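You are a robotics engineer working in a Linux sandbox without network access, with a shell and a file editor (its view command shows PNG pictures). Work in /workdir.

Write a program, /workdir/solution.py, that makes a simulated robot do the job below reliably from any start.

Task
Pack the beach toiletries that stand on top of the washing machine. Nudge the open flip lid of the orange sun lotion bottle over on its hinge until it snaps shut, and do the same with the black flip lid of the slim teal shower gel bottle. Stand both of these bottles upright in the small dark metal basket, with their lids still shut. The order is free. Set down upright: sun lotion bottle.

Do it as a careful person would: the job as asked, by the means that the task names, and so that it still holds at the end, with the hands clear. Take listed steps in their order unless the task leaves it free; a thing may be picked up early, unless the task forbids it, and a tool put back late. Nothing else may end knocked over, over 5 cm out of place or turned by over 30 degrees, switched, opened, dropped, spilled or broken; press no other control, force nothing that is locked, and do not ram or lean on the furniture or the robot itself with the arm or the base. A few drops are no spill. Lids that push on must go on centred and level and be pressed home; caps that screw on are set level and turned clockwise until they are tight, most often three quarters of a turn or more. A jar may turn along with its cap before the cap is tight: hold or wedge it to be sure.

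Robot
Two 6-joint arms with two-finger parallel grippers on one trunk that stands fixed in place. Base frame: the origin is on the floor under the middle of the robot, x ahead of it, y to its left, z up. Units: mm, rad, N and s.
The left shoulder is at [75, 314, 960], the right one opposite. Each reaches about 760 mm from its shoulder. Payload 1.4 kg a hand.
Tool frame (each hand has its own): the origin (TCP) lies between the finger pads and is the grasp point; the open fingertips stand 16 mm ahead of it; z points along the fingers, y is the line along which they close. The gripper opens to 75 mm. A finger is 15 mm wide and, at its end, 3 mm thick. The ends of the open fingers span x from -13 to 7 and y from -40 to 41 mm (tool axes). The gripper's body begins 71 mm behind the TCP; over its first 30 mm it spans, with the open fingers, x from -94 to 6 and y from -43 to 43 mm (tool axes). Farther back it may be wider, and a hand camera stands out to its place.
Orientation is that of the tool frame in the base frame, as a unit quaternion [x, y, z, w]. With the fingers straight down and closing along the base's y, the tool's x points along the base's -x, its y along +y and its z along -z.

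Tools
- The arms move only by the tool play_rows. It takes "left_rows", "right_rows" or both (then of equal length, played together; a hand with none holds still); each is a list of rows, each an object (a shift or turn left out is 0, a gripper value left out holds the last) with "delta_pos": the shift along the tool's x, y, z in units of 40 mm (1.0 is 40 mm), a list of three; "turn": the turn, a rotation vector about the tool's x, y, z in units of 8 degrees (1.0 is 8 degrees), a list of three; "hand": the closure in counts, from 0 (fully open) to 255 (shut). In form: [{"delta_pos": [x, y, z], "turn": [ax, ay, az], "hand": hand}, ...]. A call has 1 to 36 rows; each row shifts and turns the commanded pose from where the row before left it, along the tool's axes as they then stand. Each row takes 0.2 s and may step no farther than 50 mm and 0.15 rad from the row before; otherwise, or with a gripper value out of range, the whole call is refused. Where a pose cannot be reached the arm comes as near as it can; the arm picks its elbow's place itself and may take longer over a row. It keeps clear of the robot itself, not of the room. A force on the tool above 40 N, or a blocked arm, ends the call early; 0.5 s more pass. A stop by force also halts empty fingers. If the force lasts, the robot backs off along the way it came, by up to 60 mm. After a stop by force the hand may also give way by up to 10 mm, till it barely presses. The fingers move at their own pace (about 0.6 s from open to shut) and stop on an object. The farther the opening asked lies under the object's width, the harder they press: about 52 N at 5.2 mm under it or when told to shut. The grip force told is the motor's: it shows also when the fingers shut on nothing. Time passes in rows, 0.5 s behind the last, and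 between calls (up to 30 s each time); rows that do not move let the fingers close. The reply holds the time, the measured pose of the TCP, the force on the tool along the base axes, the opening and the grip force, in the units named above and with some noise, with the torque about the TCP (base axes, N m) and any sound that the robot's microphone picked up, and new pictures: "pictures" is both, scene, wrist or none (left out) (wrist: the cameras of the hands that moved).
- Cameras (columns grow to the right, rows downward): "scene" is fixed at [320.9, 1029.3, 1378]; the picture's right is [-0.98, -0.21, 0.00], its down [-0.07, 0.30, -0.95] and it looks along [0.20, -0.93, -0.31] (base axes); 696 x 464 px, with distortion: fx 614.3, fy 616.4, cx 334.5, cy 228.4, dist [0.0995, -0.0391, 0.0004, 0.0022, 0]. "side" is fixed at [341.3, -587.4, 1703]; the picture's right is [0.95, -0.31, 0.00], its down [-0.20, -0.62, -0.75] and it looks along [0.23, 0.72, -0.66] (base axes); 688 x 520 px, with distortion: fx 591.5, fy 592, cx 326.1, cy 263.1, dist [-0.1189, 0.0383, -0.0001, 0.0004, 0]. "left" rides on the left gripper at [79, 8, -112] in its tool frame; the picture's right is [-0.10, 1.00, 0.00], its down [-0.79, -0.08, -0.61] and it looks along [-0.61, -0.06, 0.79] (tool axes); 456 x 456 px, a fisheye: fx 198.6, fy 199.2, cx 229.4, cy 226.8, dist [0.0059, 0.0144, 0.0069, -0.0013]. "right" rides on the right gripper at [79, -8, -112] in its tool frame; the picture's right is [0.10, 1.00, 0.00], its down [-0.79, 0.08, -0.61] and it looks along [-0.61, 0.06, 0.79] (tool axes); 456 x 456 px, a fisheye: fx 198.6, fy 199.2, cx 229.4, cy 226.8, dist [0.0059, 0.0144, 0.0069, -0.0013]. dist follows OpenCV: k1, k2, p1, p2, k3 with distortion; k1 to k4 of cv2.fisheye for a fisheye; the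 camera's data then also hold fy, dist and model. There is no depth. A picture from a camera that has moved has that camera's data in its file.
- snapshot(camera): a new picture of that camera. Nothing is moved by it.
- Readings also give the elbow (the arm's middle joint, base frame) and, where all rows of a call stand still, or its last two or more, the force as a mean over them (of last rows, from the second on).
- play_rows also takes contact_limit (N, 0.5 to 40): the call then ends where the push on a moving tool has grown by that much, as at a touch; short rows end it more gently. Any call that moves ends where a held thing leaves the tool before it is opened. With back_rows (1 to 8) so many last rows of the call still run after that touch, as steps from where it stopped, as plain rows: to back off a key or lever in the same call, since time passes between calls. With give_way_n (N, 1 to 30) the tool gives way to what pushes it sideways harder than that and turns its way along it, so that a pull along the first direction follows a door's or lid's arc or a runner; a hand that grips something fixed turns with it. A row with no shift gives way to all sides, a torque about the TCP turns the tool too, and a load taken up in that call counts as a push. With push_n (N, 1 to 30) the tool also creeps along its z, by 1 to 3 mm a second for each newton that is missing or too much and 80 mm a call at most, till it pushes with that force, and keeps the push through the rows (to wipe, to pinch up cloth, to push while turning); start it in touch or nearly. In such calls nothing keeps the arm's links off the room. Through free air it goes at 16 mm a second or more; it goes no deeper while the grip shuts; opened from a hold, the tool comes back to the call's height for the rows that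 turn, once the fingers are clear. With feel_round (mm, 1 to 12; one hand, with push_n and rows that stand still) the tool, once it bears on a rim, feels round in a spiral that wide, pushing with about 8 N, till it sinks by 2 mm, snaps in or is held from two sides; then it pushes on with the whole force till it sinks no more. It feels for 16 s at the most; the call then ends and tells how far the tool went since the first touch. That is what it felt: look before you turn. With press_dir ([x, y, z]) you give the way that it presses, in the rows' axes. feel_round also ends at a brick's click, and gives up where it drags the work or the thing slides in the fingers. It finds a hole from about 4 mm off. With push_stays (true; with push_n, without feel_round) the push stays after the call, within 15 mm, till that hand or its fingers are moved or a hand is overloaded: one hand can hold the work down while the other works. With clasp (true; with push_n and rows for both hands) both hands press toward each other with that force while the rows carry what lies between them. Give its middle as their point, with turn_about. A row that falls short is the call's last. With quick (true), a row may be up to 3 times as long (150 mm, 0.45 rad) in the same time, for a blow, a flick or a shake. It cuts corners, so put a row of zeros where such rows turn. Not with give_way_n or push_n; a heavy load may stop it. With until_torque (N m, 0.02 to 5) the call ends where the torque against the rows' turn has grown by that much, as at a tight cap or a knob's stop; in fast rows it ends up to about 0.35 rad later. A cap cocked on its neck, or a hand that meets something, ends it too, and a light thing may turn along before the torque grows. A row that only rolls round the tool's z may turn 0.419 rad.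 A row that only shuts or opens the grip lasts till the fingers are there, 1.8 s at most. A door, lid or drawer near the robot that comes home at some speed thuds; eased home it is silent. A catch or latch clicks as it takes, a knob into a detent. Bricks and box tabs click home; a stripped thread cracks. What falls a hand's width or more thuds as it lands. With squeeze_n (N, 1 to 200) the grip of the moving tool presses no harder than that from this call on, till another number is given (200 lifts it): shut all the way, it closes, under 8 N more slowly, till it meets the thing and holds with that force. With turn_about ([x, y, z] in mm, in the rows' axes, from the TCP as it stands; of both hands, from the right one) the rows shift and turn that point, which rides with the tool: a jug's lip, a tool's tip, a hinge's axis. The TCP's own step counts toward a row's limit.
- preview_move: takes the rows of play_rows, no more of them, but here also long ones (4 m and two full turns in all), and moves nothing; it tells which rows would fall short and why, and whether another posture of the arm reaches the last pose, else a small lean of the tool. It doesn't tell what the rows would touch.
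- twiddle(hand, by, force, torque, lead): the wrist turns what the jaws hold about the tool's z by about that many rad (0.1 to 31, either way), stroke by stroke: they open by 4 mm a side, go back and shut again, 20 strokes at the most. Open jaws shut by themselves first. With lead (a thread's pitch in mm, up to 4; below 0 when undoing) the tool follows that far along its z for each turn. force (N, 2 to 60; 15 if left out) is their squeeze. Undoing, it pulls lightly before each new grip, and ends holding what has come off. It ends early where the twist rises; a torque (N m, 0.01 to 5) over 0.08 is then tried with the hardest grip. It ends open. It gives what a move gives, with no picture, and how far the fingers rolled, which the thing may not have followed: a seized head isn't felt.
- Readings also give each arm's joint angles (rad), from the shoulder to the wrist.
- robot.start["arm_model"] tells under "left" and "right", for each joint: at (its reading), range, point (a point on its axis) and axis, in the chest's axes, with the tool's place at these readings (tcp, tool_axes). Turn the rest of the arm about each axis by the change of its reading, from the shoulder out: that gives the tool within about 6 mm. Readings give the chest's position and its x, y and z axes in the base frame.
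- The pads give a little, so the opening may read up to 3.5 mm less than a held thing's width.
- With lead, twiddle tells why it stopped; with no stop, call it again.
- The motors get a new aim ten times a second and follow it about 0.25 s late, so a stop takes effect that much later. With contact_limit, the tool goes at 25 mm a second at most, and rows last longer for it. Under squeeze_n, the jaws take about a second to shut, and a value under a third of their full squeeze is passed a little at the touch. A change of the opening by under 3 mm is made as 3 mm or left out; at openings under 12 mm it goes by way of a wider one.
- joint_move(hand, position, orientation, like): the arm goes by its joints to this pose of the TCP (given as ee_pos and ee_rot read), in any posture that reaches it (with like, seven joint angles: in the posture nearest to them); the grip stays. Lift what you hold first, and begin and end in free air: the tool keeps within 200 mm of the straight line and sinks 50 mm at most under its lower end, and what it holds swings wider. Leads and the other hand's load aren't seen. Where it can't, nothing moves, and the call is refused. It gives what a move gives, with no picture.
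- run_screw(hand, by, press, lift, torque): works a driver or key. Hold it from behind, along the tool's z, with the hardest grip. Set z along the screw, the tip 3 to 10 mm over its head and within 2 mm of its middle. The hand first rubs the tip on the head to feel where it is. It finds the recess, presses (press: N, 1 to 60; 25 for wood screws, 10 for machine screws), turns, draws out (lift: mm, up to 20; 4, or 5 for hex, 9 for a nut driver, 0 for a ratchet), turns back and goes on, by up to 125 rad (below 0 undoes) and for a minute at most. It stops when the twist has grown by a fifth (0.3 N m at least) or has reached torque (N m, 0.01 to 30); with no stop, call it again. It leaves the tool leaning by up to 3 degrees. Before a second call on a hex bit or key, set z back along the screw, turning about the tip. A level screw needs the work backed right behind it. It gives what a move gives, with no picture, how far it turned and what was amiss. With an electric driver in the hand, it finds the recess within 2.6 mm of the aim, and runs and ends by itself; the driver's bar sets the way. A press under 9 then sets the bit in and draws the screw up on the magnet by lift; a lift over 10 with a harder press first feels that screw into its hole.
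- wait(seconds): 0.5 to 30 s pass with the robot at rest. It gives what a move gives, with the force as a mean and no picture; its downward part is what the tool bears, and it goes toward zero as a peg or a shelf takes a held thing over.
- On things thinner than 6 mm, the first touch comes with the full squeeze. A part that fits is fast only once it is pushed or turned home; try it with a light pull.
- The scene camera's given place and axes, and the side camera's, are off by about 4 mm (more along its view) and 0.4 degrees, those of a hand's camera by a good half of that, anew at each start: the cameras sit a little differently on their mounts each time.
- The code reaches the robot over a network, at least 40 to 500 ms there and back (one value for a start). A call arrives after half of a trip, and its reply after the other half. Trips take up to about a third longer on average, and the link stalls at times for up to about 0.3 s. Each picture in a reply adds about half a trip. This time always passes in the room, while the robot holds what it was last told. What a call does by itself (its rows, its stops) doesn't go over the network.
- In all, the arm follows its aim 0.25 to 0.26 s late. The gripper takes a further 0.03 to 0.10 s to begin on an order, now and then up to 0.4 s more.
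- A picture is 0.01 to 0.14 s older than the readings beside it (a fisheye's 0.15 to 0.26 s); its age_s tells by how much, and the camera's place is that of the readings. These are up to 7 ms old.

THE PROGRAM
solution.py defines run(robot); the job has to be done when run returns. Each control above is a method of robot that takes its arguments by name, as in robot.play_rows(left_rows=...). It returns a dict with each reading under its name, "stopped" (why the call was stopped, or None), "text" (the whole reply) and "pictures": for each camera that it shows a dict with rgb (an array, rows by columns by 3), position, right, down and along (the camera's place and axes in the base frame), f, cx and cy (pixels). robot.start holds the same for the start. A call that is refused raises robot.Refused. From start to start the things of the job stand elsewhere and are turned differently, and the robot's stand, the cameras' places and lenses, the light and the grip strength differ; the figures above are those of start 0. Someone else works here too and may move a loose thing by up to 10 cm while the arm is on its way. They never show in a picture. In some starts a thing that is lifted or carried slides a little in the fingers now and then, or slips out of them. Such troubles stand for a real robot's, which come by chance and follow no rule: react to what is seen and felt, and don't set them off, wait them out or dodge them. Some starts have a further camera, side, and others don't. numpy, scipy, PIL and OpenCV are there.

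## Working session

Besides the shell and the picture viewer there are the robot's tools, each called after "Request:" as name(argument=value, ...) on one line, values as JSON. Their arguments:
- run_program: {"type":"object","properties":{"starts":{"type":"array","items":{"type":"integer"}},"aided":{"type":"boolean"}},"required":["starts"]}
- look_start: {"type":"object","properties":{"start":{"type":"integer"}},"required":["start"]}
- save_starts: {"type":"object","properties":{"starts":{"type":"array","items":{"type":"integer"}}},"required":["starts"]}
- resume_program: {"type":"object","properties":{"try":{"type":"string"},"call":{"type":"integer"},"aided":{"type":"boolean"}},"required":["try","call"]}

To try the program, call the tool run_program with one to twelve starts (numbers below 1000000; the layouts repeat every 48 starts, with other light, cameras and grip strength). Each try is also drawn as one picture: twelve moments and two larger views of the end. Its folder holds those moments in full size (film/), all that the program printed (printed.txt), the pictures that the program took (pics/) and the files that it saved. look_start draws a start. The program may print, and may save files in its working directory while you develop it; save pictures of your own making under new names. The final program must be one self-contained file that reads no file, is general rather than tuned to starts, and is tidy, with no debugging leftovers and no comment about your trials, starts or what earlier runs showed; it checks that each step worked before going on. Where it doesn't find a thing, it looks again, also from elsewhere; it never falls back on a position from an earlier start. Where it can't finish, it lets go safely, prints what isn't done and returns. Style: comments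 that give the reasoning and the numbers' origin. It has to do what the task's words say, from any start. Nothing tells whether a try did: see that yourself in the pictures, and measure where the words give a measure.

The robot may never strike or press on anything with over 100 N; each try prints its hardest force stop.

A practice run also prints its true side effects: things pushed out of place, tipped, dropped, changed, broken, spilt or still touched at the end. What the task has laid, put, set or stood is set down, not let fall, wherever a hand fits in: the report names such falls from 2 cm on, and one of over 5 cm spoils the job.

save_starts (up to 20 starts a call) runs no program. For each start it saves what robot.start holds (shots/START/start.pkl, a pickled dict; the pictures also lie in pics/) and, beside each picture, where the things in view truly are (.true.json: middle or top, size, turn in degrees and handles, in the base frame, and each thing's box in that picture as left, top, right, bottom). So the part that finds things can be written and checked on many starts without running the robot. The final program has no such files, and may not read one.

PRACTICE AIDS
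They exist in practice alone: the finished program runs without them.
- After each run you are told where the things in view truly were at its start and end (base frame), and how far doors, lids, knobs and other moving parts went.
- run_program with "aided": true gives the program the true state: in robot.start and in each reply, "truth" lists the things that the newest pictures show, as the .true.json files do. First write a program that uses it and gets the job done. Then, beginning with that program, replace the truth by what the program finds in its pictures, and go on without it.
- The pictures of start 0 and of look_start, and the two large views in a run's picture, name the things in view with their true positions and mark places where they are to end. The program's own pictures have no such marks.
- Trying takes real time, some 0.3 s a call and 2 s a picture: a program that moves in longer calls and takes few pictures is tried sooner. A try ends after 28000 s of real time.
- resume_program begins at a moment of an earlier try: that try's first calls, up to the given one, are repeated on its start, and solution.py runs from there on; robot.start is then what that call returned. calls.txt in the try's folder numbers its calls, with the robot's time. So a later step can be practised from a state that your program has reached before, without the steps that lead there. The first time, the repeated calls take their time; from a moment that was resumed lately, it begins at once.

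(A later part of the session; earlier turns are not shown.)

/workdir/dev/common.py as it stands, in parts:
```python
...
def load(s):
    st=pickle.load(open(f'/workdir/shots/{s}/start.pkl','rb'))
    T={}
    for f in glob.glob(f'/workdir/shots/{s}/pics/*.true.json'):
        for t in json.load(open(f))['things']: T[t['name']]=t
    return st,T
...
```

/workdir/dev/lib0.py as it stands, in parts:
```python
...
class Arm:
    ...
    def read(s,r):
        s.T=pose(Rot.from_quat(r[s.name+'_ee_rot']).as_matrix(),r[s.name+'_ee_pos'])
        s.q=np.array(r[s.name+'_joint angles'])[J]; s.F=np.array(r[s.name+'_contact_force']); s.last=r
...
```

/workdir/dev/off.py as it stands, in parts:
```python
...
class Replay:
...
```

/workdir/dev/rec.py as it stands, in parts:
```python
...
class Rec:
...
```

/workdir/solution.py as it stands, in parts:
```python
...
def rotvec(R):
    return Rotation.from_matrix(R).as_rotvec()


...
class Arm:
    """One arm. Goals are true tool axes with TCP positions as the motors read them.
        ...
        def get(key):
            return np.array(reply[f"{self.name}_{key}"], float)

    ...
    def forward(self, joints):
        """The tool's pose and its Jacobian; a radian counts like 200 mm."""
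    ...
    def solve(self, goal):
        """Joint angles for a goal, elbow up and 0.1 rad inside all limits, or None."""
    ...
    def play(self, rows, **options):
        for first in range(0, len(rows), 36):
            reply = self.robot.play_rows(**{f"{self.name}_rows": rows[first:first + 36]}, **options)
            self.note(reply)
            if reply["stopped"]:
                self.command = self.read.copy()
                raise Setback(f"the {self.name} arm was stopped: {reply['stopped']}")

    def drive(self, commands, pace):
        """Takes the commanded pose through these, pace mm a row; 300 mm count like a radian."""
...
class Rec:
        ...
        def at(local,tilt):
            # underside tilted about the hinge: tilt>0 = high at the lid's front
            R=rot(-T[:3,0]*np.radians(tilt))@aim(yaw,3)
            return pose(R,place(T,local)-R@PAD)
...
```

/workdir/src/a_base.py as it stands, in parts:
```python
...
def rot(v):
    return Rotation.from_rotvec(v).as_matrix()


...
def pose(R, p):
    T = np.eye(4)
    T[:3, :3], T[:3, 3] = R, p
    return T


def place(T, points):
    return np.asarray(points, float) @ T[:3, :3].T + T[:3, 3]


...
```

View /workdir/dev/m1.png

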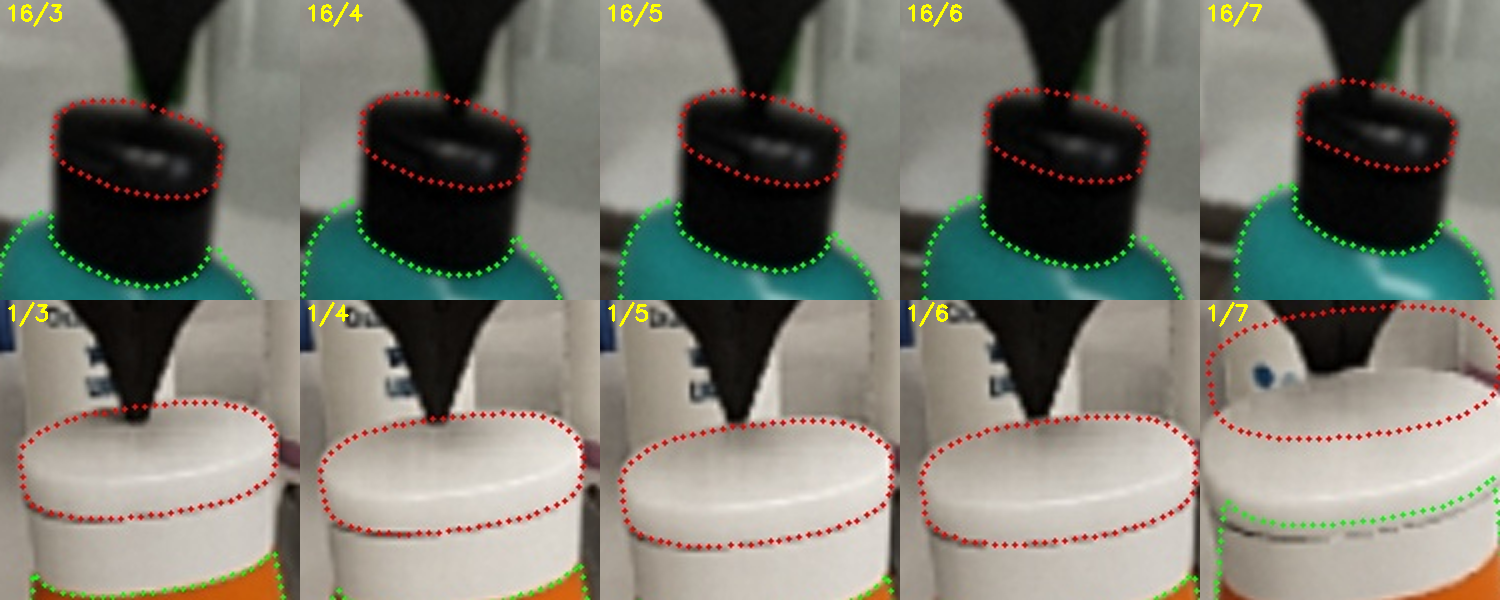

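```bash
cd /workdir; cat > dev/e7.py <<'EOF'
def run(robot):
    robot=Rec(robot); A=Arm(robot,'left'); PAD=np.array([7,0,-28.]); K=np.array([80,80,80,10,10,10])*1000.
    def st(tag):
        t=robot.truth['sun lotion bottle']
        print(tag,robot.log[-1][2]['time'],'read',A.read[:3,3].round(1),'lead',(q-A.joints).round(2),'F',A.force.round(),'lid',robot.truth['orange sun lotion bottle flip lid']['now'],'tilt',t['tilt'],t['centre'][:2])
    g=A.read.copy(); q=A.joints.copy()
    def lev():
        Tq,J=A.forward(A.joints); return J,-(J[2]+np.cross(J[3:].T/200,Tq[:3,:3]@PAD)[:,2])
    for k in range(5):
        J,lever=lev(); miss=np.r_[g[:3,3]-A.read[:3,3],200*rotvec(g[:3,:3]@A.read[:3,:3].T)]; miss[2]=0
        q=q+lever*1.6/K+0.4*np.linalg.solve(J,miss); A.drive([A.forward(q)[0]],10)
    st('pre')
    def rows_to(poses):
        rows=[]
        for c in poses:
            rows.append({'delta_pos':((c[:3,3]-A.command[:3,3])@A.command[:3,:3]/40).tolist(),'turn':(np.degrees(rotvec(A.command[:3,:3].T@c[:3,:3]))/8).tolist()}); A.command=c
        return rows
    try:
      for extra in (4,7,10,13,16):
        J,lever=lev(); hi=A.forward(q+lever*extra/K)[0]; lo=A.forward(q)[0]
        A.play(rows_to([hi,hi,lo]),quick=True); st(f'pulse{extra}')
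        if robot.log[-1][2].get('heard'): break
    except Setback: st('stopped')
EOF
cat src/[a-d]*.py dev/rec.py dev/e7.py > solution.py
```

```text
(no output)
```

Request:
resume_program(try="009_start0", call=26, aided=true)

```text
start 0: the program crashed; ended at 39 s after 10 calls; force stops 0; side effects: sun lotion bottle flip is still touched; picture: runs/015_start0/film.png
truly, at the start (base frame, mm): orange sun lotion bottle flip lid middle [593.0, 368.0, 1016.0], turned to 80.0 degrees (shut 0.0, open 150.0); teal shower gel bottle flip lid middle [674.0, -169.0, 1036.0], turned to 80.0 degrees (shut 0.0, open 150.0); sun lotion bottle middle [593.0, 353.0, 926.0], turned 2.0 degrees; top basket top [673.0, 124.0, 854.0], turned -166.0 degrees; shower gel bottle middle [667.0, -182.0, 936.0], turned -28.0 degrees; washing machine start button middle [544.0, -175.0, 760.0], slid to -0.0 (shut 0.0, open 2.0); tumble dryer water tank middle [598.0, -362.0, 768.0], slid to 0.0 (shut 0.0, open 200.0); tumble dryer program dial middle [516.0, -545.0, 776.0], turned to 0.0 degrees (shut 0.0, open 315.0); washing machine power button middle [544.0, -70.0, 760.0], slid to -0.0 (shut 0.0, open 2.0); washing machine program dial middle [536.0, 85.0, 776.0], turned to 0.0 degrees (shut 0.0, open 315.0); tumble dryer power button middle [524.0, -700.0, 760.0], slid to -0.0 (shut 0.0, open 2.0)
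truly, at the end (base frame, mm): orange sun lotion bottle flip lid middle [591.0, 351.0, 1008.0], turned to 7.2 degrees (shut 0.0, open 150.0); teal shower gel bottle flip lid middle [674.0, -169.0, 1036.0], turned to 80.0 degrees (shut 0.0, open 150.0); sun lotion bottle middle [591.0, 351.0, 926.0], turned 3.0 degrees; top basket top [673.0, 124.0, 854.0], turned -166.0 degrees; shower gel bottle middle [667.0, -182.0, 936.0], turned -28.0 degrees; laundry liquid bottle cap middle [830.0, 250.0, 1043.0], turned -90.0 degrees; laundry liquid bottle middle [830.0, 250.0, 950.0], turned -90.0 degrees; washing machine soap drawer middle [627.0, 266.0, 770.0], slid to 0.0 (shut 0.0, open 200.0); wire basket middle [673.0, 124.0, 902.0], turned -166.0 degrees; fabric conditioner bottle cap middle [830.0, 110.0, 1043.0], turned -90.0 degrees; fabric conditioner bottle middle [830.0, 110.0, 950.0], turned -90.0 degrees; washing machine program dial middle [536.0, 85.0, 776.0], turned to 0.0 degrees (shut 0.0, open 315.0); washing machine start button middle [544.0, -175.0, 760.0], slid to -0.0 (shut 0.0, open 2.0); tumble dryer water tank middle [598.0, -362.0, 768.0], slid to 0.0 (shut 0.0, open 200.0); washing machine power button middle [544.0, -70.0, 760.0], slid to -0.0 (shut 0.0, open 2.0)
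truly, parts that move: orange sun lotion bottle flip lid turns from 0 (shut) to 150 (open) degrees: 80 at the start, 7 to 80 on the way, 7.2 at the end; teal shower gel bottle flip lid turns from 0 (shut) to 150 (open) degrees: 80 at the start, 80 to 80 on the way, 80 at the end; washing machine start button slides from 0 (shut) to 2 (open) mm: -0 at the start, -0 to -0 on the way, -0 at the end; tumble dryer water tank slides from 0 (shut) to 200 (open) mm: 0 at the start, 0 to 0 on the way, 0 at the end; tumble dryer program dial turns from 0 (shut) to 315 (open) degrees: 0 at the start, 0 to 0 on the way, 0 at the end; washing machine power button slides from 0 (shut) to 2 (open) mm: -0 at the start, -0 to -0 on the way, -0 at the end; washing machine program dial turns from 0 (shut) to 315 (open) degrees: 0 at the start, 0 to 0 on the way, 0 at the end; tumble dryer power button slides from 0 (shut) to 2 (open) mm: -0 at the start, -0 to -0 on the way, -0 at the end
pre 34.4 read [ 615.2  344.9 1026.4] lead [-0.    0.04  0.04  0.19 -0.01  0.02] F [2. 0. 9.] lid 7.3 tilt 2 [594.0, 350.0]
pulse4 35.5 read [ 615.7  346.4 1026.2] lead [-0.    0.04  0.04  0.18 -0.01  0.01] F [-2. -1.  9.] lid 7.3 tilt 2 [594.0, 350.0]
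pulse7 36.7 read [ 615.1  345.5 1026. ] lead [-0.    0.04  0.03  0.2  -0.01  0.01] F [0. 0. 9.] lid 7.0 tilt 2 [594.0, 350.0]
pulse10 37.9 read [ 614.4  348.5 1026.1] lead [ 0.    0.04  0.03  0.19 -0.01  0.02] F [ 2. -0.  8.] lid 7.2 tilt 1 [594.0, 350.0]
pulse13 39.1 read [ 611.5  349.8 1025.4] lead [0.01 0.05 0.02 0.2  0.   0.02] F [-4. -1.  7.] lid 7.2 tilt 0 [591.0, 351.0]
Traceback (most recent call last):
  File "solution.py", line 576, in run
    A.play(rows_to([hi,hi,lo]),quick=True); st(f'pulse{extra}')
    ~~~~~~^^^^^^^^^^^^^^^^^^^^^^^^^^^^^^^^
  File "solution.py", line 477, in play
    reply = self.robot.play_rows(**{f"{self.name}_rows": rows[first:first + 36]}, **options)
  File "solution.py", line 540, in g
    r=f(**k); s.log.append((n,k,r)); s._t(r)
Refused: row 1 steps farther than a row can; nothing moved
```

```bash
cd /workdir; python - <<'EOF'
s=open('dev/e7.py').read()
s=s.replace("for extra in (4,7,10,13,16):","for extra in (4,7,10,13):").replace("A.play(rows_to([hi,hi,lo]),quick=True); st(f'pulse{extra}')\n        if robot.log[-1][2].get('heard'): break","A.play(rows_to([hi]),quick=True); st(f'hi{extra}'); h=robot.log[-1][2].get('heard')\n        A.play(rows_to([lo]),quick=True); st('lo')\n        if h: break")
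open('dev/e7.py','w').write(s)
EOF
cat src/[a-d]*.py dev/rec.py dev/e7.py > solution.py
```

```text
(no output)
```

Request:
resume_program(try="009_start0", call=26, aided=true)

```text
start 0: the program ran to its end; ended at 36 s after 6 calls; force stops 0; side effects: none; picture: runs/016_start0/film.png
truly, at the start (base frame, mm): orange sun lotion bottle flip lid middle [593.0, 368.0, 1016.0], turned to 80.0 degrees (shut 0.0, open 150.0); teal shower gel bottle flip lid middle [674.0, -169.0, 1036.0], turned to 80.0 degrees (shut 0.0, open 150.0); sun lotion bottle middle [593.0, 353.0, 926.0], turned 2.0 degrees; top basket top [673.0, 124.0, 854.0], turned -166.0 degrees; shower gel bottle middle [667.0, -182.0, 936.0], turned -28.0 degrees; washing machine start button middle [544.0, -175.0, 760.0], slid to -0.0 (shut 0.0, open 2.0); tumble dryer water tank middle [598.0, -362.0, 768.0], slid to 0.0 (shut 0.0, open 200.0); tumble dryer program dial middle [516.0, -545.0, 776.0], turned to 0.0 degrees (shut 0.0, open 315.0); washing machine power button middle [544.0, -70.0, 760.0], slid to -0.0 (shut 0.0, open 2.0); washing machine program dial middle [536.0, 85.0, 776.0], turned to 0.0 degrees (shut 0.0, open 315.0); tumble dryer power button middle [524.0, -700.0, 760.0], slid to -0.0 (shut 0.0, open 2.0)
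truly, at the end (base frame, mm): orange sun lotion bottle flip lid middle [591.0, 354.0, 1008.0], turned to 8.1 degrees (shut 0.0, open 150.0); teal shower gel bottle flip lid middle [674.0, -169.0, 1036.0], turned to 80.0 degrees (shut 0.0, open 150.0); sun lotion bottle middle [592.0, 353.0, 926.0], turned 2.0 degrees; top basket top [673.0, 124.0, 854.0], turned -166.0 degrees; shower gel bottle middle [667.0, -182.0, 936.0], turned -28.0 degrees; laundry liquid bottle cap middle [830.0, 250.0, 1043.0], turned -90.0 degrees; laundry liquid bottle middle [830.0, 250.0, 950.0], turned -90.0 degrees; washing machine soap drawer middle [627.0, 266.0, 770.0], slid to 0.0 (shut 0.0, open 200.0); wire basket middle [673.0, 124.0, 902.0], turned -166.0 degrees; fabric conditioner bottle cap middle [830.0, 110.0, 1043.0], turned -90.0 degrees; fabric conditioner bottle middle [830.0, 110.0, 950.0], turned -90.0 degrees; washing machine program dial middle [536.0, 85.0, 776.0], turned to 0.0 degrees (shut 0.0, open 315.0); washing machine start button middle [544.0, -175.0, 760.0], slid to -0.0 (shut 0.0, open 2.0); tumble dryer water tank middle [598.0, -362.0, 768.0], slid to 0.0 (shut 0.0, open 200.0); washing machine power button middle [544.0, -70.0, 760.0], slid to -0.0 (shut 0.0, open 2.0)
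truly, parts that move: orange sun lotion bottle flip lid turns from 0 (shut) to 150 (open) degrees: 80 at the start, 7.2 to 80 on the way, 8.1 at the end; teal shower gel bottle flip lid turns from 0 (shut) to 150 (open) degrees: 80 at the start, 80 to 80 on the way, 80 at the end; washing machine start button slides from 0 (shut) to 2 (open) mm: -0 at the start, -0 to -0 on the way, -0 at the end; tumble dryer water tank slides from 0 (shut) to 200 (open) mm: 0 at the start, 0 to 0 on the way, 0 at the end; tumble dryer program dial turns from 0 (shut) to 315 (open) degrees: 0 at the start, 0 to 0 on the way, 0 at the end; washing machine power button slides from 0 (shut) to 2 (open) mm: -0 at the start, -0 to -0 on the way, -0 at the end; washing machine program dial turns from 0 (shut) to 315 (open) degrees: 0 at the start, 0 to 0 on the way, 0 at the end; tumble dryer power button slides from 0 (shut) to 2 (open) mm: -0 at the start, -0 to -0 on the way, -0 at the end
pre 34.4 read [ 615.5  346.3 1026.2] lead [-0.    0.04  0.04  0.19 -0.01  0.02] F [ 1. -0.  8.] lid 7.2 tilt 2 [594.0, 350.0]
   [call 6 t=35.7] {'stopped in row 1 (left hand)': 'the arm was blocked (hand on something outside); the commanded pose is now the measured one'} stopped in row 1 (left hand): the arm was blocked (hand on something outside); the commanded pose is now the measured one
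stopped 35.7 read [ 617.2  346.1 1036.8] lead [-0.    0.04  0.04  0.22 -0.01  0.02] F [-1. -0.  2.] lid 8.1 tilt 1 [592.0, 353.0]
```

```bash
cd /workdir; python - <<'EOF'
s=open('dev/e7.py').read()
a=s.index("      for extra in"); b=s.index("    except Setback")
s=s[:a]+'''      for extra in (8,12,16,20,24):
        J,lever=lev(); at=lambda f: A.forward(q+lever*f/K)[0]
        A.play(rows_to([at(extra/2),at(extra),at(extra),at(extra/2),at(0)]),quick=True); st(f'pulse{extra}')
        if robot.log[-1][2].get('heard'): break
'''+s[b:]
open('dev/e7.py','w').write(s)
EOF
cat src/[a-d]*.py dev/rec.py dev/e7.py > solution.py
```

```text
(no output)
```

Request:
resume_program(try="009_start0", call=26, aided=true)

```text
start 0: the program ran to its end; ended at 40 s after 8 calls; force stops 0; side effects: none; picture: runs/017_start0/film.png
truly, at the start (base frame, mm): orange sun lotion bottle flip lid middle [593.0, 368.0, 1016.0], turned to 80.0 degrees (shut 0.0, open 150.0); teal shower gel bottle flip lid middle [674.0, -169.0, 1036.0], turned to 80.0 degrees (shut 0.0, open 150.0); sun lotion bottle middle [593.0, 353.0, 926.0], turned 2.0 degrees; top basket top [673.0, 124.0, 854.0], turned -166.0 degrees; shower gel bottle middle [667.0, -182.0, 936.0], turned -28.0 degrees; washing machine start button middle [544.0, -175.0, 760.0], slid to -0.0 (shut 0.0, open 2.0); tumble dryer water tank middle [598.0, -362.0, 768.0], slid to 0.0 (shut 0.0, open 200.0); tumble dryer program dial middle [516.0, -545.0, 776.0], turned to 0.0 degrees (shut 0.0, open 315.0); washing machine power button middle [544.0, -70.0, 760.0], slid to -0.0 (shut 0.0, open 2.0); washing machine program dial middle [536.0, 85.0, 776.0], turned to 0.0 degrees (shut 0.0,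 open 315.0); tumble dryer power button middle [524.0, -700.0, 760.0], slid to -0.0 (shut 0.0, open 2.0)
truly, at the end (base frame, mm): orange sun lotion bottle flip lid middle [592.0, 351.0, 1008.0], turned to 8.1 degrees (shut 0.0, open 150.0); teal shower gel bottle flip lid middle [674.0, -169.0, 1036.0], turned to 80.0 degrees (shut 0.0, open 150.0); sun lotion bottle middle [593.0, 351.0, 926.0], turned 3.0 degrees; top basket top [673.0, 124.0, 854.0], turned -166.0 degrees; shower gel bottle middle [667.0, -182.0, 936.0], turned -28.0 degrees; laundry liquid bottle cap middle [830.0, 250.0, 1043.0], turned -90.0 degrees; laundry liquid bottle middle [830.0, 250.0, 950.0], turned -90.0 degrees; washing machine soap drawer middle [627.0, 266.0, 770.0], slid to 0.0 (shut 0.0, open 200.0); wire basket middle [673.0, 124.0, 902.0], turned -166.0 degrees; fabric conditioner bottle cap middle [830.0, 110.0, 1043.0], turned -90.0 degrees; fabric conditioner bottle middle [830.0, 110.0, 950.0], turned -90.0 degrees; washing machine program dial middle [536.0, 85.0, 776.0], turned to 0.0 degrees (shut 0.0, open 315.0); washing machine start button middle [544.0, -175.0, 760.0], slid to -0.0 (shut 0.0, open 2.0); tumble dryer water tank middle [598.0, -362.0, 768.0], slid to 0.0 (shut 0.0, open 200.0); washing machine power button middle [544.0, -70.0, 760.0], slid to -0.0 (shut 0.0, open 2.0)
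truly, parts that move: orange sun lotion bottle flip lid turns from 0 (shut) to 150 (open) degrees: 80 at the start, 7.1 to 80 on the way, 8.1 at the end; teal shower gel bottle flip lid turns from 0 (shut) to 150 (open) degrees: 80 at the start, 80 to 80 on the way, 80 at the end; washing machine start button slides from 0 (shut) to 2 (open) mm: -0 at the start, -0 to -0 on the way, -0 at the end; tumble dryer water tank slides from 0 (shut) to 200 (open) mm: 0 at the start, 0 to 0 on the way, 0 at the end; tumble dryer program dial turns from 0 (shut) to 315 (open) degrees: 0 at the start, 0 to 0 on the way, 0 at the end; washing machine power button slides from 0 (shut) to 2 (open) mm: -0 at the start, -0 to -0 on the way, -0 at the end; washing machine program dial turns from 0 (shut) to 315 (open) degrees: 0 at the start, 0 to 0 on the way, 0 at the end; tumble dryer power button slides from 0 (shut) to 2 (open) mm: -0 at the start, -0 to -0 on the way, -0 at the end
pre 34.4 read [ 615.2  344.9 1026.4] lead [-0.    0.04  0.04  0.19 -0.01  0.02] F [2. 0. 9.] lid 7.3 tilt 2 [594.0, 350.0]
pulse8 36.0 read [ 614.9  347.1 1026.1] lead [ 0.    0.04  0.03  0.2  -0.01  0.02] F [ 0. -0.  9.] lid 7.2 tilt 1 [594.0, 350.0]
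pulse12 37.5 read [ 615.5  348.1 1025.9] lead [ 0.    0.04  0.04  0.19 -0.01  0.01] F [-2.  0. 10.] lid 7.1 tilt 1 [594.0, 350.0]
   [call 8 t=39.6] {'stopped in row 5 (left hand)': 'the arm was blocked (hand on something outside); the commanded pose is now the measured one'} stopped in row 5 (left hand): the arm was blocked (hand on something outside); the commanded pose is now the measured one
stopped 39.6 read [ 616.4  348.3 1038.7] lead [ 0.    0.04  0.04  0.23 -0.01  0.01] F [-0.  0.  0.] lid 8.1 tilt 0 [593.0, 351.0]
```

```bash
cd /workdir; sed -n 18,32p runs/012_start3/calls.txt | cut -c1-100; sed -i 's/for extra in (8,12,16,20,24)/for extra in (3,5,7,9,11,13,15)/' dev/e7.py; cat src/[a-d]*.py dev/rec.py dev/e7.py > solution.py; cd dev; python t4.py 012_start3 18 32 | awk '{print $1,$NF}' | xargs
```

```text
18 30.6 s play_rows
19 31.9 s play_rows
20 33.5 s play_rows
21 34.9 s play_rows
22 36.3 s play_rows
23 37.7 s play_rows
24 39.2 s play_rows
25 40.7 s play_rows
26 42.0 s play_rows
27 43.8 s play_rows
28 47.2 s play_rows
29 48.5 s play_rows
30 50.1 s wait
31 50.7 s snapshot
32 52.7 s play_rows
18 [80.0] 19 [80.0] 20 [80.0] 21 [80.0] 22 [80.0] 23 [75.8] 24 [63.1] 25 [9.9] 26 [8.1] 27 [8.1] 28 [8.1] 29 [8.1] 32 [8.1]
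```

Request:
resume_program(try="012_start3", call=26, aided=true)

```text
start 3: the program ran to its end; ended at 64 s after 12 calls; force stops 0; side effects: sun lotion bottle flip is still touched; picture: runs/018_start3/film.png
truly, at the start (base frame, mm): orange sun lotion bottle flip lid middle [549.0, 301.0, 1016.0], turned to 80.0 degrees (shut 0.0, open 150.0); teal shower gel bottle flip lid middle [531.0, -118.0, 1036.0], turned to 80.0 degrees (shut 0.0, open 150.0); sun lotion bottle middle [562.0, 295.0, 926.0], turned 67.0 degrees; top basket top [587.0, 99.0, 854.0], turned 112.0 degrees; shower gel bottle middle [517.0, -117.0, 936.0], turned -93.0 degrees; tumble dryer water tank middle [548.0, -362.0, 768.0], slid to 0.0 (shut 0.0, open 200.0); washing machine start button middle [494.0, -175.0, 760.0], slid to -0.0 (shut 0.0, open 2.0); tumble dryer program dial middle [466.0, -545.0, 776.0], turned to 0.0 degrees (shut 0.0, open 315.0); washing machine power button middle [494.0, -70.0, 760.0], slid to -0.0 (shut 0.0, open 2.0); washing machine soap drawer middle [577.0, 266.0, 770.0], slid to 0.0 (shut 0.0, open 200.0); washing machine program dial middle [486.0, 85.0, 776.0], turned to 0.0 degrees (shut 0.0, open 315.0); wire basket middle [587.0, 99.0, 902.0], turned 112.0 degrees; t-shirt middle [767.0, -504.0, 880.0], its own corners [[713.0, -349.0, 858.0], [829.0, -342.0, 855.0], [685.0, -449.0, 856.0], [851.0, -446.0, 861.0]], 26% lying open; tumble dryer power button middle [474.0, -700.0, 760.0], slid to -0.0 (shut 0.0, open 2.0)
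truly, at the end (base frame, mm): orange sun lotion bottle flip lid middle [563.0, 294.0, 1007.0], turned to 6.9 degrees (shut 0.0, open 150.0); teal shower gel bottle flip lid middle [531.0, -118.0, 1036.0], turned to 80.0 degrees (shut 0.0, open 150.0); sun lotion bottle middle [564.0, 294.0, 926.0], turned 67.0 degrees; top basket top [587.0, 99.0, 854.0], turned 112.0 degrees; shower gel bottle middle [517.0, -117.0, 936.0], turned -93.0 degrees; laundry liquid bottle cap middle [780.0, 250.0, 1043.0], turned -90.0 degrees; laundry liquid bottle middle [780.0, 250.0, 950.0], turned -90.0 degrees; wire basket middle [587.0, 99.0, 902.0], turned 112.0 degrees; washing machine soap drawer middle [577.0, 266.0, 770.0], slid to 0.0 (shut 0.0, open 200.0); fabric conditioner bottle cap middle [780.0, 110.0, 1043.0], turned -90.0 degrees; fabric conditioner bottle middle [780.0, 110.0, 950.0], turned -90.0 degrees; washing machine program dial middle [486.0, 85.0, 776.0], turned to 0.0 degrees (shut 0.0, open 315.0); washing machine start button middle [494.0, -175.0, 760.0], slid to -0.0 (shut 0.0, open 2.0); tumble dryer water tank middle [548.0, -362.0, 768.0], slid to 0.0 (shut 0.0, open 200.0); washing machine power button middle [494.0, -70.0, 760.0], slid to -0.0 (shut 0.0, open 2.0); tumble dryer program dial middle [466.0, -545.0, 776.0], turned to 0.0 degrees (shut 0.0, open 315.0)
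truly, parts that move: orange sun lotion bottle flip lid turns from 0 (shut) to 150 (open) degrees: 80 at the start, 6.9 to 80 on the way, 6.9 at the end; teal shower gel bottle flip lid turns from 0 (shut) to 150 (open) degrees: 80 at the start, 80 to 80 on the way, 80 at the end; tumble dryer water tank slides from 0 (shut) to 200 (open) mm: 0 at the start, 0 to 0 on the way, 0 at the end; washing machine start button slides from 0 (shut) to 2 (open) mm: -0 at the start, -0 to -0 on the way, -0 at the end; tumble dryer program dial turns from 0 (shut) to 315 (open) degrees: 0 at the start, 0 to 0 on the way, 0 at the end; washing machine power button slides from 0 (shut) to 2 (open) mm: -0 at the start, -0 to -0 on the way, -0 at the end; washing machine soap drawer slides from 0 (shut) to 200 (open) mm: 0 at the start, 0 to 0 on the way, 0 at the end; washing machine program dial turns from 0 (shut) to 315 (open) degrees: 0 at the start, 0 to 0 on the way, 0 at the end
pre 49.2 read [ 601.   294.2 1015.2] lead [-0.    0.04  0.06  0.11 -0.01 -0.  ] F [ 0.  0. 10.] lid 7.0 tilt 0 [564.0, 294.0]
pulse3 51.3 read [ 601.1  295.2 1015.2] lead [-0.    0.04  0.06  0.12 -0.01 -0.  ] F [-0. -1. 10.] lid 7.0 tilt 0 [564.0, 294.0]
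pulse5 53.5 read [ 600.8  293.6 1015.4] lead [-0.    0.04  0.05  0.13 -0.01 -0.  ] F [-1. -0.  8.] lid 7.0 tilt 0 [564.0, 294.0]
pulse7 55.4 read [ 600.8  294.  1015.5] lead [-0.    0.04  0.05  0.12 -0.01 -0.01] F [0. 0. 6.] lid 6.9 tilt 0 [564.0, 294.0]
pulse9 57.5 read [ 600.8  293.5 1015.5] lead [-0.    0.04  0.05  0.13 -0.01 -0.01] F [-2.  1.  8.] lid 7.0 tilt 0 [564.0, 294.0]
pulse11 59.7 read [ 600.5  294.3 1015.4] lead [-0.    0.04  0.05  0.14 -0.01 -0.01] F [-1. -0.  9.] lid 7.0 tilt 0 [563.0, 294.0]
pulse13 61.7 read [ 600.8  293.3 1015.4] lead [-0.    0.04  0.05  0.14 -0.01 -0.01] F [-4.  1.  7.] lid 6.9 tilt 0 [563.0, 294.0]
pulse15 63.8 read [ 600.8  294.7 1015.3] lead [-0.    0.04  0.05  0.14 -0.01 -0.01] F [-3. -2.  8.] lid 6.9 tilt 0 [564.0, 294.0]
```

```bash
cd /workdir; sed -i 's/for extra in (3,5,7,9,11,13,15)/for extra in (9,12,15,18,22,26)/; s/\[at(extra\/2),at(extra),at(extra),at(extra\/2),at(0)\]/[at(extra\/2),at(extra),at(extra),at(extra),at(extra),at(extra\/2),at(0),at(0)]/' dev/e7.py; cat src/[a-d]*.py dev/rec.py dev/e7.py > solution.py
```

```text
(no output)
```

Request:
resume_program(try="012_start3", call=26, aided=true)

```text
start 3: the program ran to its end; ended at 63 s after 10 calls; force stops 0; side effects: sun lotion bottle flip is still touched; picture: runs/019_start3/film.png
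truly, at the start (base frame, mm): orange sun lotion bottle flip lid middle [549.0, 301.0, 1016.0], turned to 80.0 degrees (shut 0.0, open 150.0); teal shower gel bottle flip lid middle [531.0, -118.0, 1036.0], turned to 80.0 degrees (shut 0.0, open 150.0); sun lotion bottle middle [562.0, 295.0, 926.0], turned 67.0 degrees; top basket top [587.0, 99.0, 854.0], turned 112.0 degrees; shower gel bottle middle [517.0, -117.0, 936.0], turned -93.0 degrees; tumble dryer water tank middle [548.0, -362.0, 768.0], slid to 0.0 (shut 0.0, open 200.0); washing machine start button middle [494.0, -175.0, 760.0], slid to -0.0 (shut 0.0, open 2.0); tumble dryer program dial middle [466.0, -545.0, 776.0], turned to 0.0 degrees (shut 0.0, open 315.0); washing machine power button middle [494.0, -70.0, 760.0], slid to -0.0 (shut 0.0, open 2.0); washing machine soap drawer middle [577.0, 266.0, 770.0], slid to 0.0 (shut 0.0, open 200.0); washing machine program dial middle [486.0, 85.0, 776.0], turned to 0.0 degrees (shut 0.0, open 315.0); wire basket middle [587.0, 99.0, 902.0], turned 112.0 degrees; t-shirt middle [767.0, -504.0, 880.0], its own corners [[713.0, -349.0, 858.0], [829.0, -342.0, 855.0], [685.0, -449.0, 856.0], [851.0, -446.0, 861.0]], 26% lying open; tumble dryer power button middle [474.0, -700.0, 760.0], slid to -0.0 (shut 0.0, open 2.0)
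truly, at the end (base frame, mm): orange sun lotion bottle flip lid middle [563.0, 300.0, 1006.0], turned to -0.0 degrees (shut 0.0, open 150.0); teal shower gel bottle flip lid middle [531.0, -118.0, 1036.0], turned to 80.0 degrees (shut 0.0, open 150.0); sun lotion bottle middle [563.0, 298.0, 926.0], turned 66.0 degrees; top basket top [587.0, 99.0, 854.0], turned 112.0 degrees; shower gel bottle middle [517.0, -117.0, 936.0], turned -93.0 degrees; laundry liquid bottle cap middle [780.0, 250.0, 1043.0], turned -90.0 degrees; laundry liquid bottle middle [780.0, 250.0, 950.0], turned -90.0 degrees; wire basket middle [587.0, 99.0, 902.0], turned 112.0 degrees; washing machine soap drawer middle [577.0, 266.0, 770.0], slid to 0.0 (shut 0.0, open 200.0); fabric conditioner bottle cap middle [780.0, 110.0, 1043.0], turned -90.0 degrees; fabric conditioner bottle middle [780.0, 110.0, 950.0], turned -90.0 degrees; washing machine program dial middle [486.0, 85.0, 776.0], turned to 0.0 degrees (shut 0.0, open 315.0); washing machine start button middle [494.0, -175.0, 760.0], slid to -0.0 (shut 0.0, open 2.0); tumble dryer water tank middle [548.0, -362.0, 768.0], slid to 0.0 (shut 0.0, open 200.0); washing machine power button middle [494.0, -70.0, 760.0], slid to -0.0 (shut 0.0, open 2.0); tumble dryer program dial middle [466.0, -545.0, 776.0], turned to 0.0 degrees (shut 0.0, open 315.0)
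truly, parts that move: orange sun lotion bottle flip lid turns from 0 (shut) to 150 (open) degrees: 80 at the start, -0 to 80 on the way, -0 at the end; teal shower gel bottle flip lid turns from 0 (shut) to 150 (open) degrees: 80 at the start, 80 to 80 on the way, 80 at the end; tumble dryer water tank slides from 0 (shut) to 200 (open) mm: 0 at the start, 0 to 0 on the way, 0 at the end; washing machine start button slides from 0 (shut) to 2 (open) mm: -0 at the start, -0 to -0 on the way, -0 at the end; tumble dryer program dial turns from 0 (shut) to 315 (open) degrees: 0 at the start, 0 to 0 on the way, 0 at the end; washing machine power button slides from 0 (shut) to 2 (open) mm: -0 at the start, -0 to -0 on the way, -0 at the end; washing machine soap drawer slides from 0 (shut) to 200 (open) mm: 0 at the start, 0 to 0 on the way, 0 at the end; washing machine program dial turns from 0 (shut) to 315 (open) degrees: 0 at the start, 0 to 0 on the way, 0 at the end
pre 49.5 read [ 600.7  294.6 1015.3] lead [-0.    0.04  0.05  0.13 -0.01  0.  ] F [-3. -0.  8.] lid 7.0 tilt 0 [564.0, 294.0]
pulse9 52.1 read [ 600.8  294.5 1015.5] lead [-0.    0.04  0.05  0.13 -0.01 -0.01] F [-1.  0.  7.] lid 6.9 tilt 0 [564.0, 294.0]
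pulse12 54.7 read [ 600.7  293.8 1015.2] lead [-0.    0.04  0.05  0.13 -0.01 -0.01] F [-4.  0.  7.] lid 6.9 tilt 0 [564.0, 294.0]
pulse15 57.3 read [ 599.8  293.4 1015.5] lead [-0.    0.05  0.05  0.13 -0.01 -0.01] F [-1.  1.  6.] lid 7.1 tilt 0 [563.0, 294.0]
pulse18 60.1 read [ 600.9  292.9 1015.6] lead [-0.01  0.04  0.05  0.14 -0.02 -0.01] F [-3.  2.  6.] lid 7.0 tilt 0 [564.0, 294.0]
   [call 10 t=62.2] {'heard': 'click', 'stopped in row 5 (left hand)': 'the arm was blocked (hand on something outside); the commanded pose is now the measured one'} stopped in row 5 (left hand): the arm was blocked (hand on something outside); the commanded pose is now the measured one
stopped 62.2 read [ 599.6  295.8 1016.9] lead [-0.    0.04  0.03  0.17 -0.02  0.  ] F [-4.  0.  2.] lid -0.0 tilt 3 [563.0, 298.0]
```

```bash
cd /workdir/dev; python - <<'EOF'
import pickle,numpy as np
for run,h in [('013_start27','left'),('011_start0','right'),('013_start14','left')]:
    L=pickle.load(open(f'/workdir/runs/{run}/log.pkl','rb'))
    for i,(n,k,r) in enumerate(L):
        m=[str(v)[:100] for a,v in r.items() if 'out of reach' in a]
        if m or (run=='013_start14' and 48<i<53): print(run,i,r[h+'_joint angles'],r[h+'_contact_force'],m)
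EOF
cat > ../solution.py <<'EOF'
import numpy as np
def run(robot):
    for d in ([0,0,0],):
        pass
    # straight ahead (tool -x is base +x), in 10 mm steps
    for n in (24,25,26,27,28):
        r=robot.preview_move(right_rows=[{'delta_pos':[-n/4,0,0]}]); print(n,{k:v for k,v in r.items() if k not in('text','pictures','truth')})
    print(robot.start['right_ee_pos'])
EOF
python - <<'EOF'
import sys; sys.path.insert(0,'/workdir/dev')
from off import *
log=pickle.load(open('/workdir/runs/009_start0/log.pkl','rb'))
A=Arm(Replay(log),'right')
for e in (0.24,0.3,0.35,0.4,0.45,0.5,0.55,0.6,0.7,0.8):
    T=np.eye(4); q=A.joints.copy(); q[2]=e
    for R,p in list(zip(rot(A.axes*(q-A.zero)[:,None]),A.pivots))[:3]: T=T@pose(R,p-R@p)
    print(e,np.linalg.norm(place(T,A.pivots[3])-A.pivots[1]).round(1))
EOF
```

```text
013_start27 31 [0.182, 0.902, 0.0, 0.33, 1.316, 1.55, 0.026] [5.3, -0.6, 0.3] ["row 1 (row 1: the arm can't take that pose from this posture; short by 4.0 mm and 0.0 rad)"]
013_start27 34 [0.18, 0.909, 0.0, 0.326, 1.34, 1.552, 0.028] [-3.8, 0.6, -2.6] ["row 1 (row 1: the arm can't take that pose from this posture; short by 5.0 mm and 0.0 rad)"]
013_start27 35 [0.178, 0.911, 0.0, 0.312, 1.346, 1.552, 0.026] [-0.4, -0.6, -0.4] ["row 1 (row 1: the arm can't take that pose from this posture; short by 3.0 mm and 0.0 rad)"]
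013_start27 36 [0.178, 0.911, 0.0, 0.312, 1.346, 1.552, 0.028] [-0.8, 0.0, 0.4] ["row 1 (row 1: the arm can't take that pose from this posture; short by 4.0 mm and 0.017 rad)"]
011_start0 55 [0.496, 0.991, 0.0, 0.316, 1.0, 2.66, 0.672] [2.9, 0.3, 1.6] ['row 13 (row 13: the arm is stretched; short by 8.0 mm and 0.07 rad)']
011_start0 59 [0.421, 1.204, 0.0, 0.302, 0.195, 2.838, 0.028] [1.1, 1.0, 0.4] ['row 1 (row 1: the arm is stretched; short by 4.0 mm and 0.017 rad)']
011_start0 60 [0.421, 1.203, 0.0, 0.316, 0.197, 2.843, 0.031] [-4.1, -2.0, -0.2] ['row 1 (row 1: the arm is stretched; short by 3.0 mm and 0.017 rad)']
011_start0 61 [0.421, 1.201, 0.0, 0.312, 0.199, 2.845, 0.035] [-6.0, -1.3, 1.4] ['row 1 (row 1: the arm is stretched; short by 4.0 mm and 0.017 rad)']
011_start0 62 [0.422, 1.204, 0.0, 0.302, 0.195, 2.854, 0.026] [-1.4, -1.9, 0.5] ['row 1 (row 1: the arm is stretched; short by 4.0 mm and 0.017 rad)']
011_start0 66 [0.424, 1.234, 0.0, 0.326, 0.11, 2.869, -0.009] [6.2, 2.1, 0.5] ['row 1 (row 1: the arm is stretched; short by 6.0 mm and 0.017 rad)']
011_start0 68 [0.424, 1.218, 0.0, 0.354, 0.101, 2.869, -0.037] [3.6, 1.2, -0.2] ['row 1 (row 1: the arm is stretched; short by 6.0 mm and 0.017 rad)']
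011_start0 69 [0.422, 1.218, 0.0, 0.323, 0.131, 2.873, -0.035] [-5.7, -2.5, 0.1] ['row 1 (row 1: the arm is stretched; short by 4.0 mm and 0.0 rad)']
011_start0 71 [0.422, 1.218, 0.0, 0.323, 0.155, 2.875, -0.007] [-3.3, -1.5, -0.2] ['row 1 (row 1: the arm is stretched; short by 4.0 mm and 0.017 rad)']
013_start14 49 [0.079, 0.557, 0.0, 0.993, 1.014, 1.555, 0.002] [-1.2, 1.0, 11.2] []
013_start14 50 [0.077, 0.557, 0.0, 0.997, 1.012, 1.555, 0.002] [-2.1, -0.6, 12.8] []
013_start14 51 [0.08, 0.56, 0.0, 0.993, 1.018, 1.555, 0.003] [-4.5, 1.1, 13.1] []
013_start14 52 [0.077, 0.555, 0.0, 0.998, 0.988, 1.557, 0.002] [1.7, 0.2, 1.3] []
0.24 516.3
0.3 516.0
0.35 515.5
0.4 514.6
0.45 513.4
0.5 511.9
0.55 510.1
0.6 507.9
0.7 502.7
0.8 496.2
```

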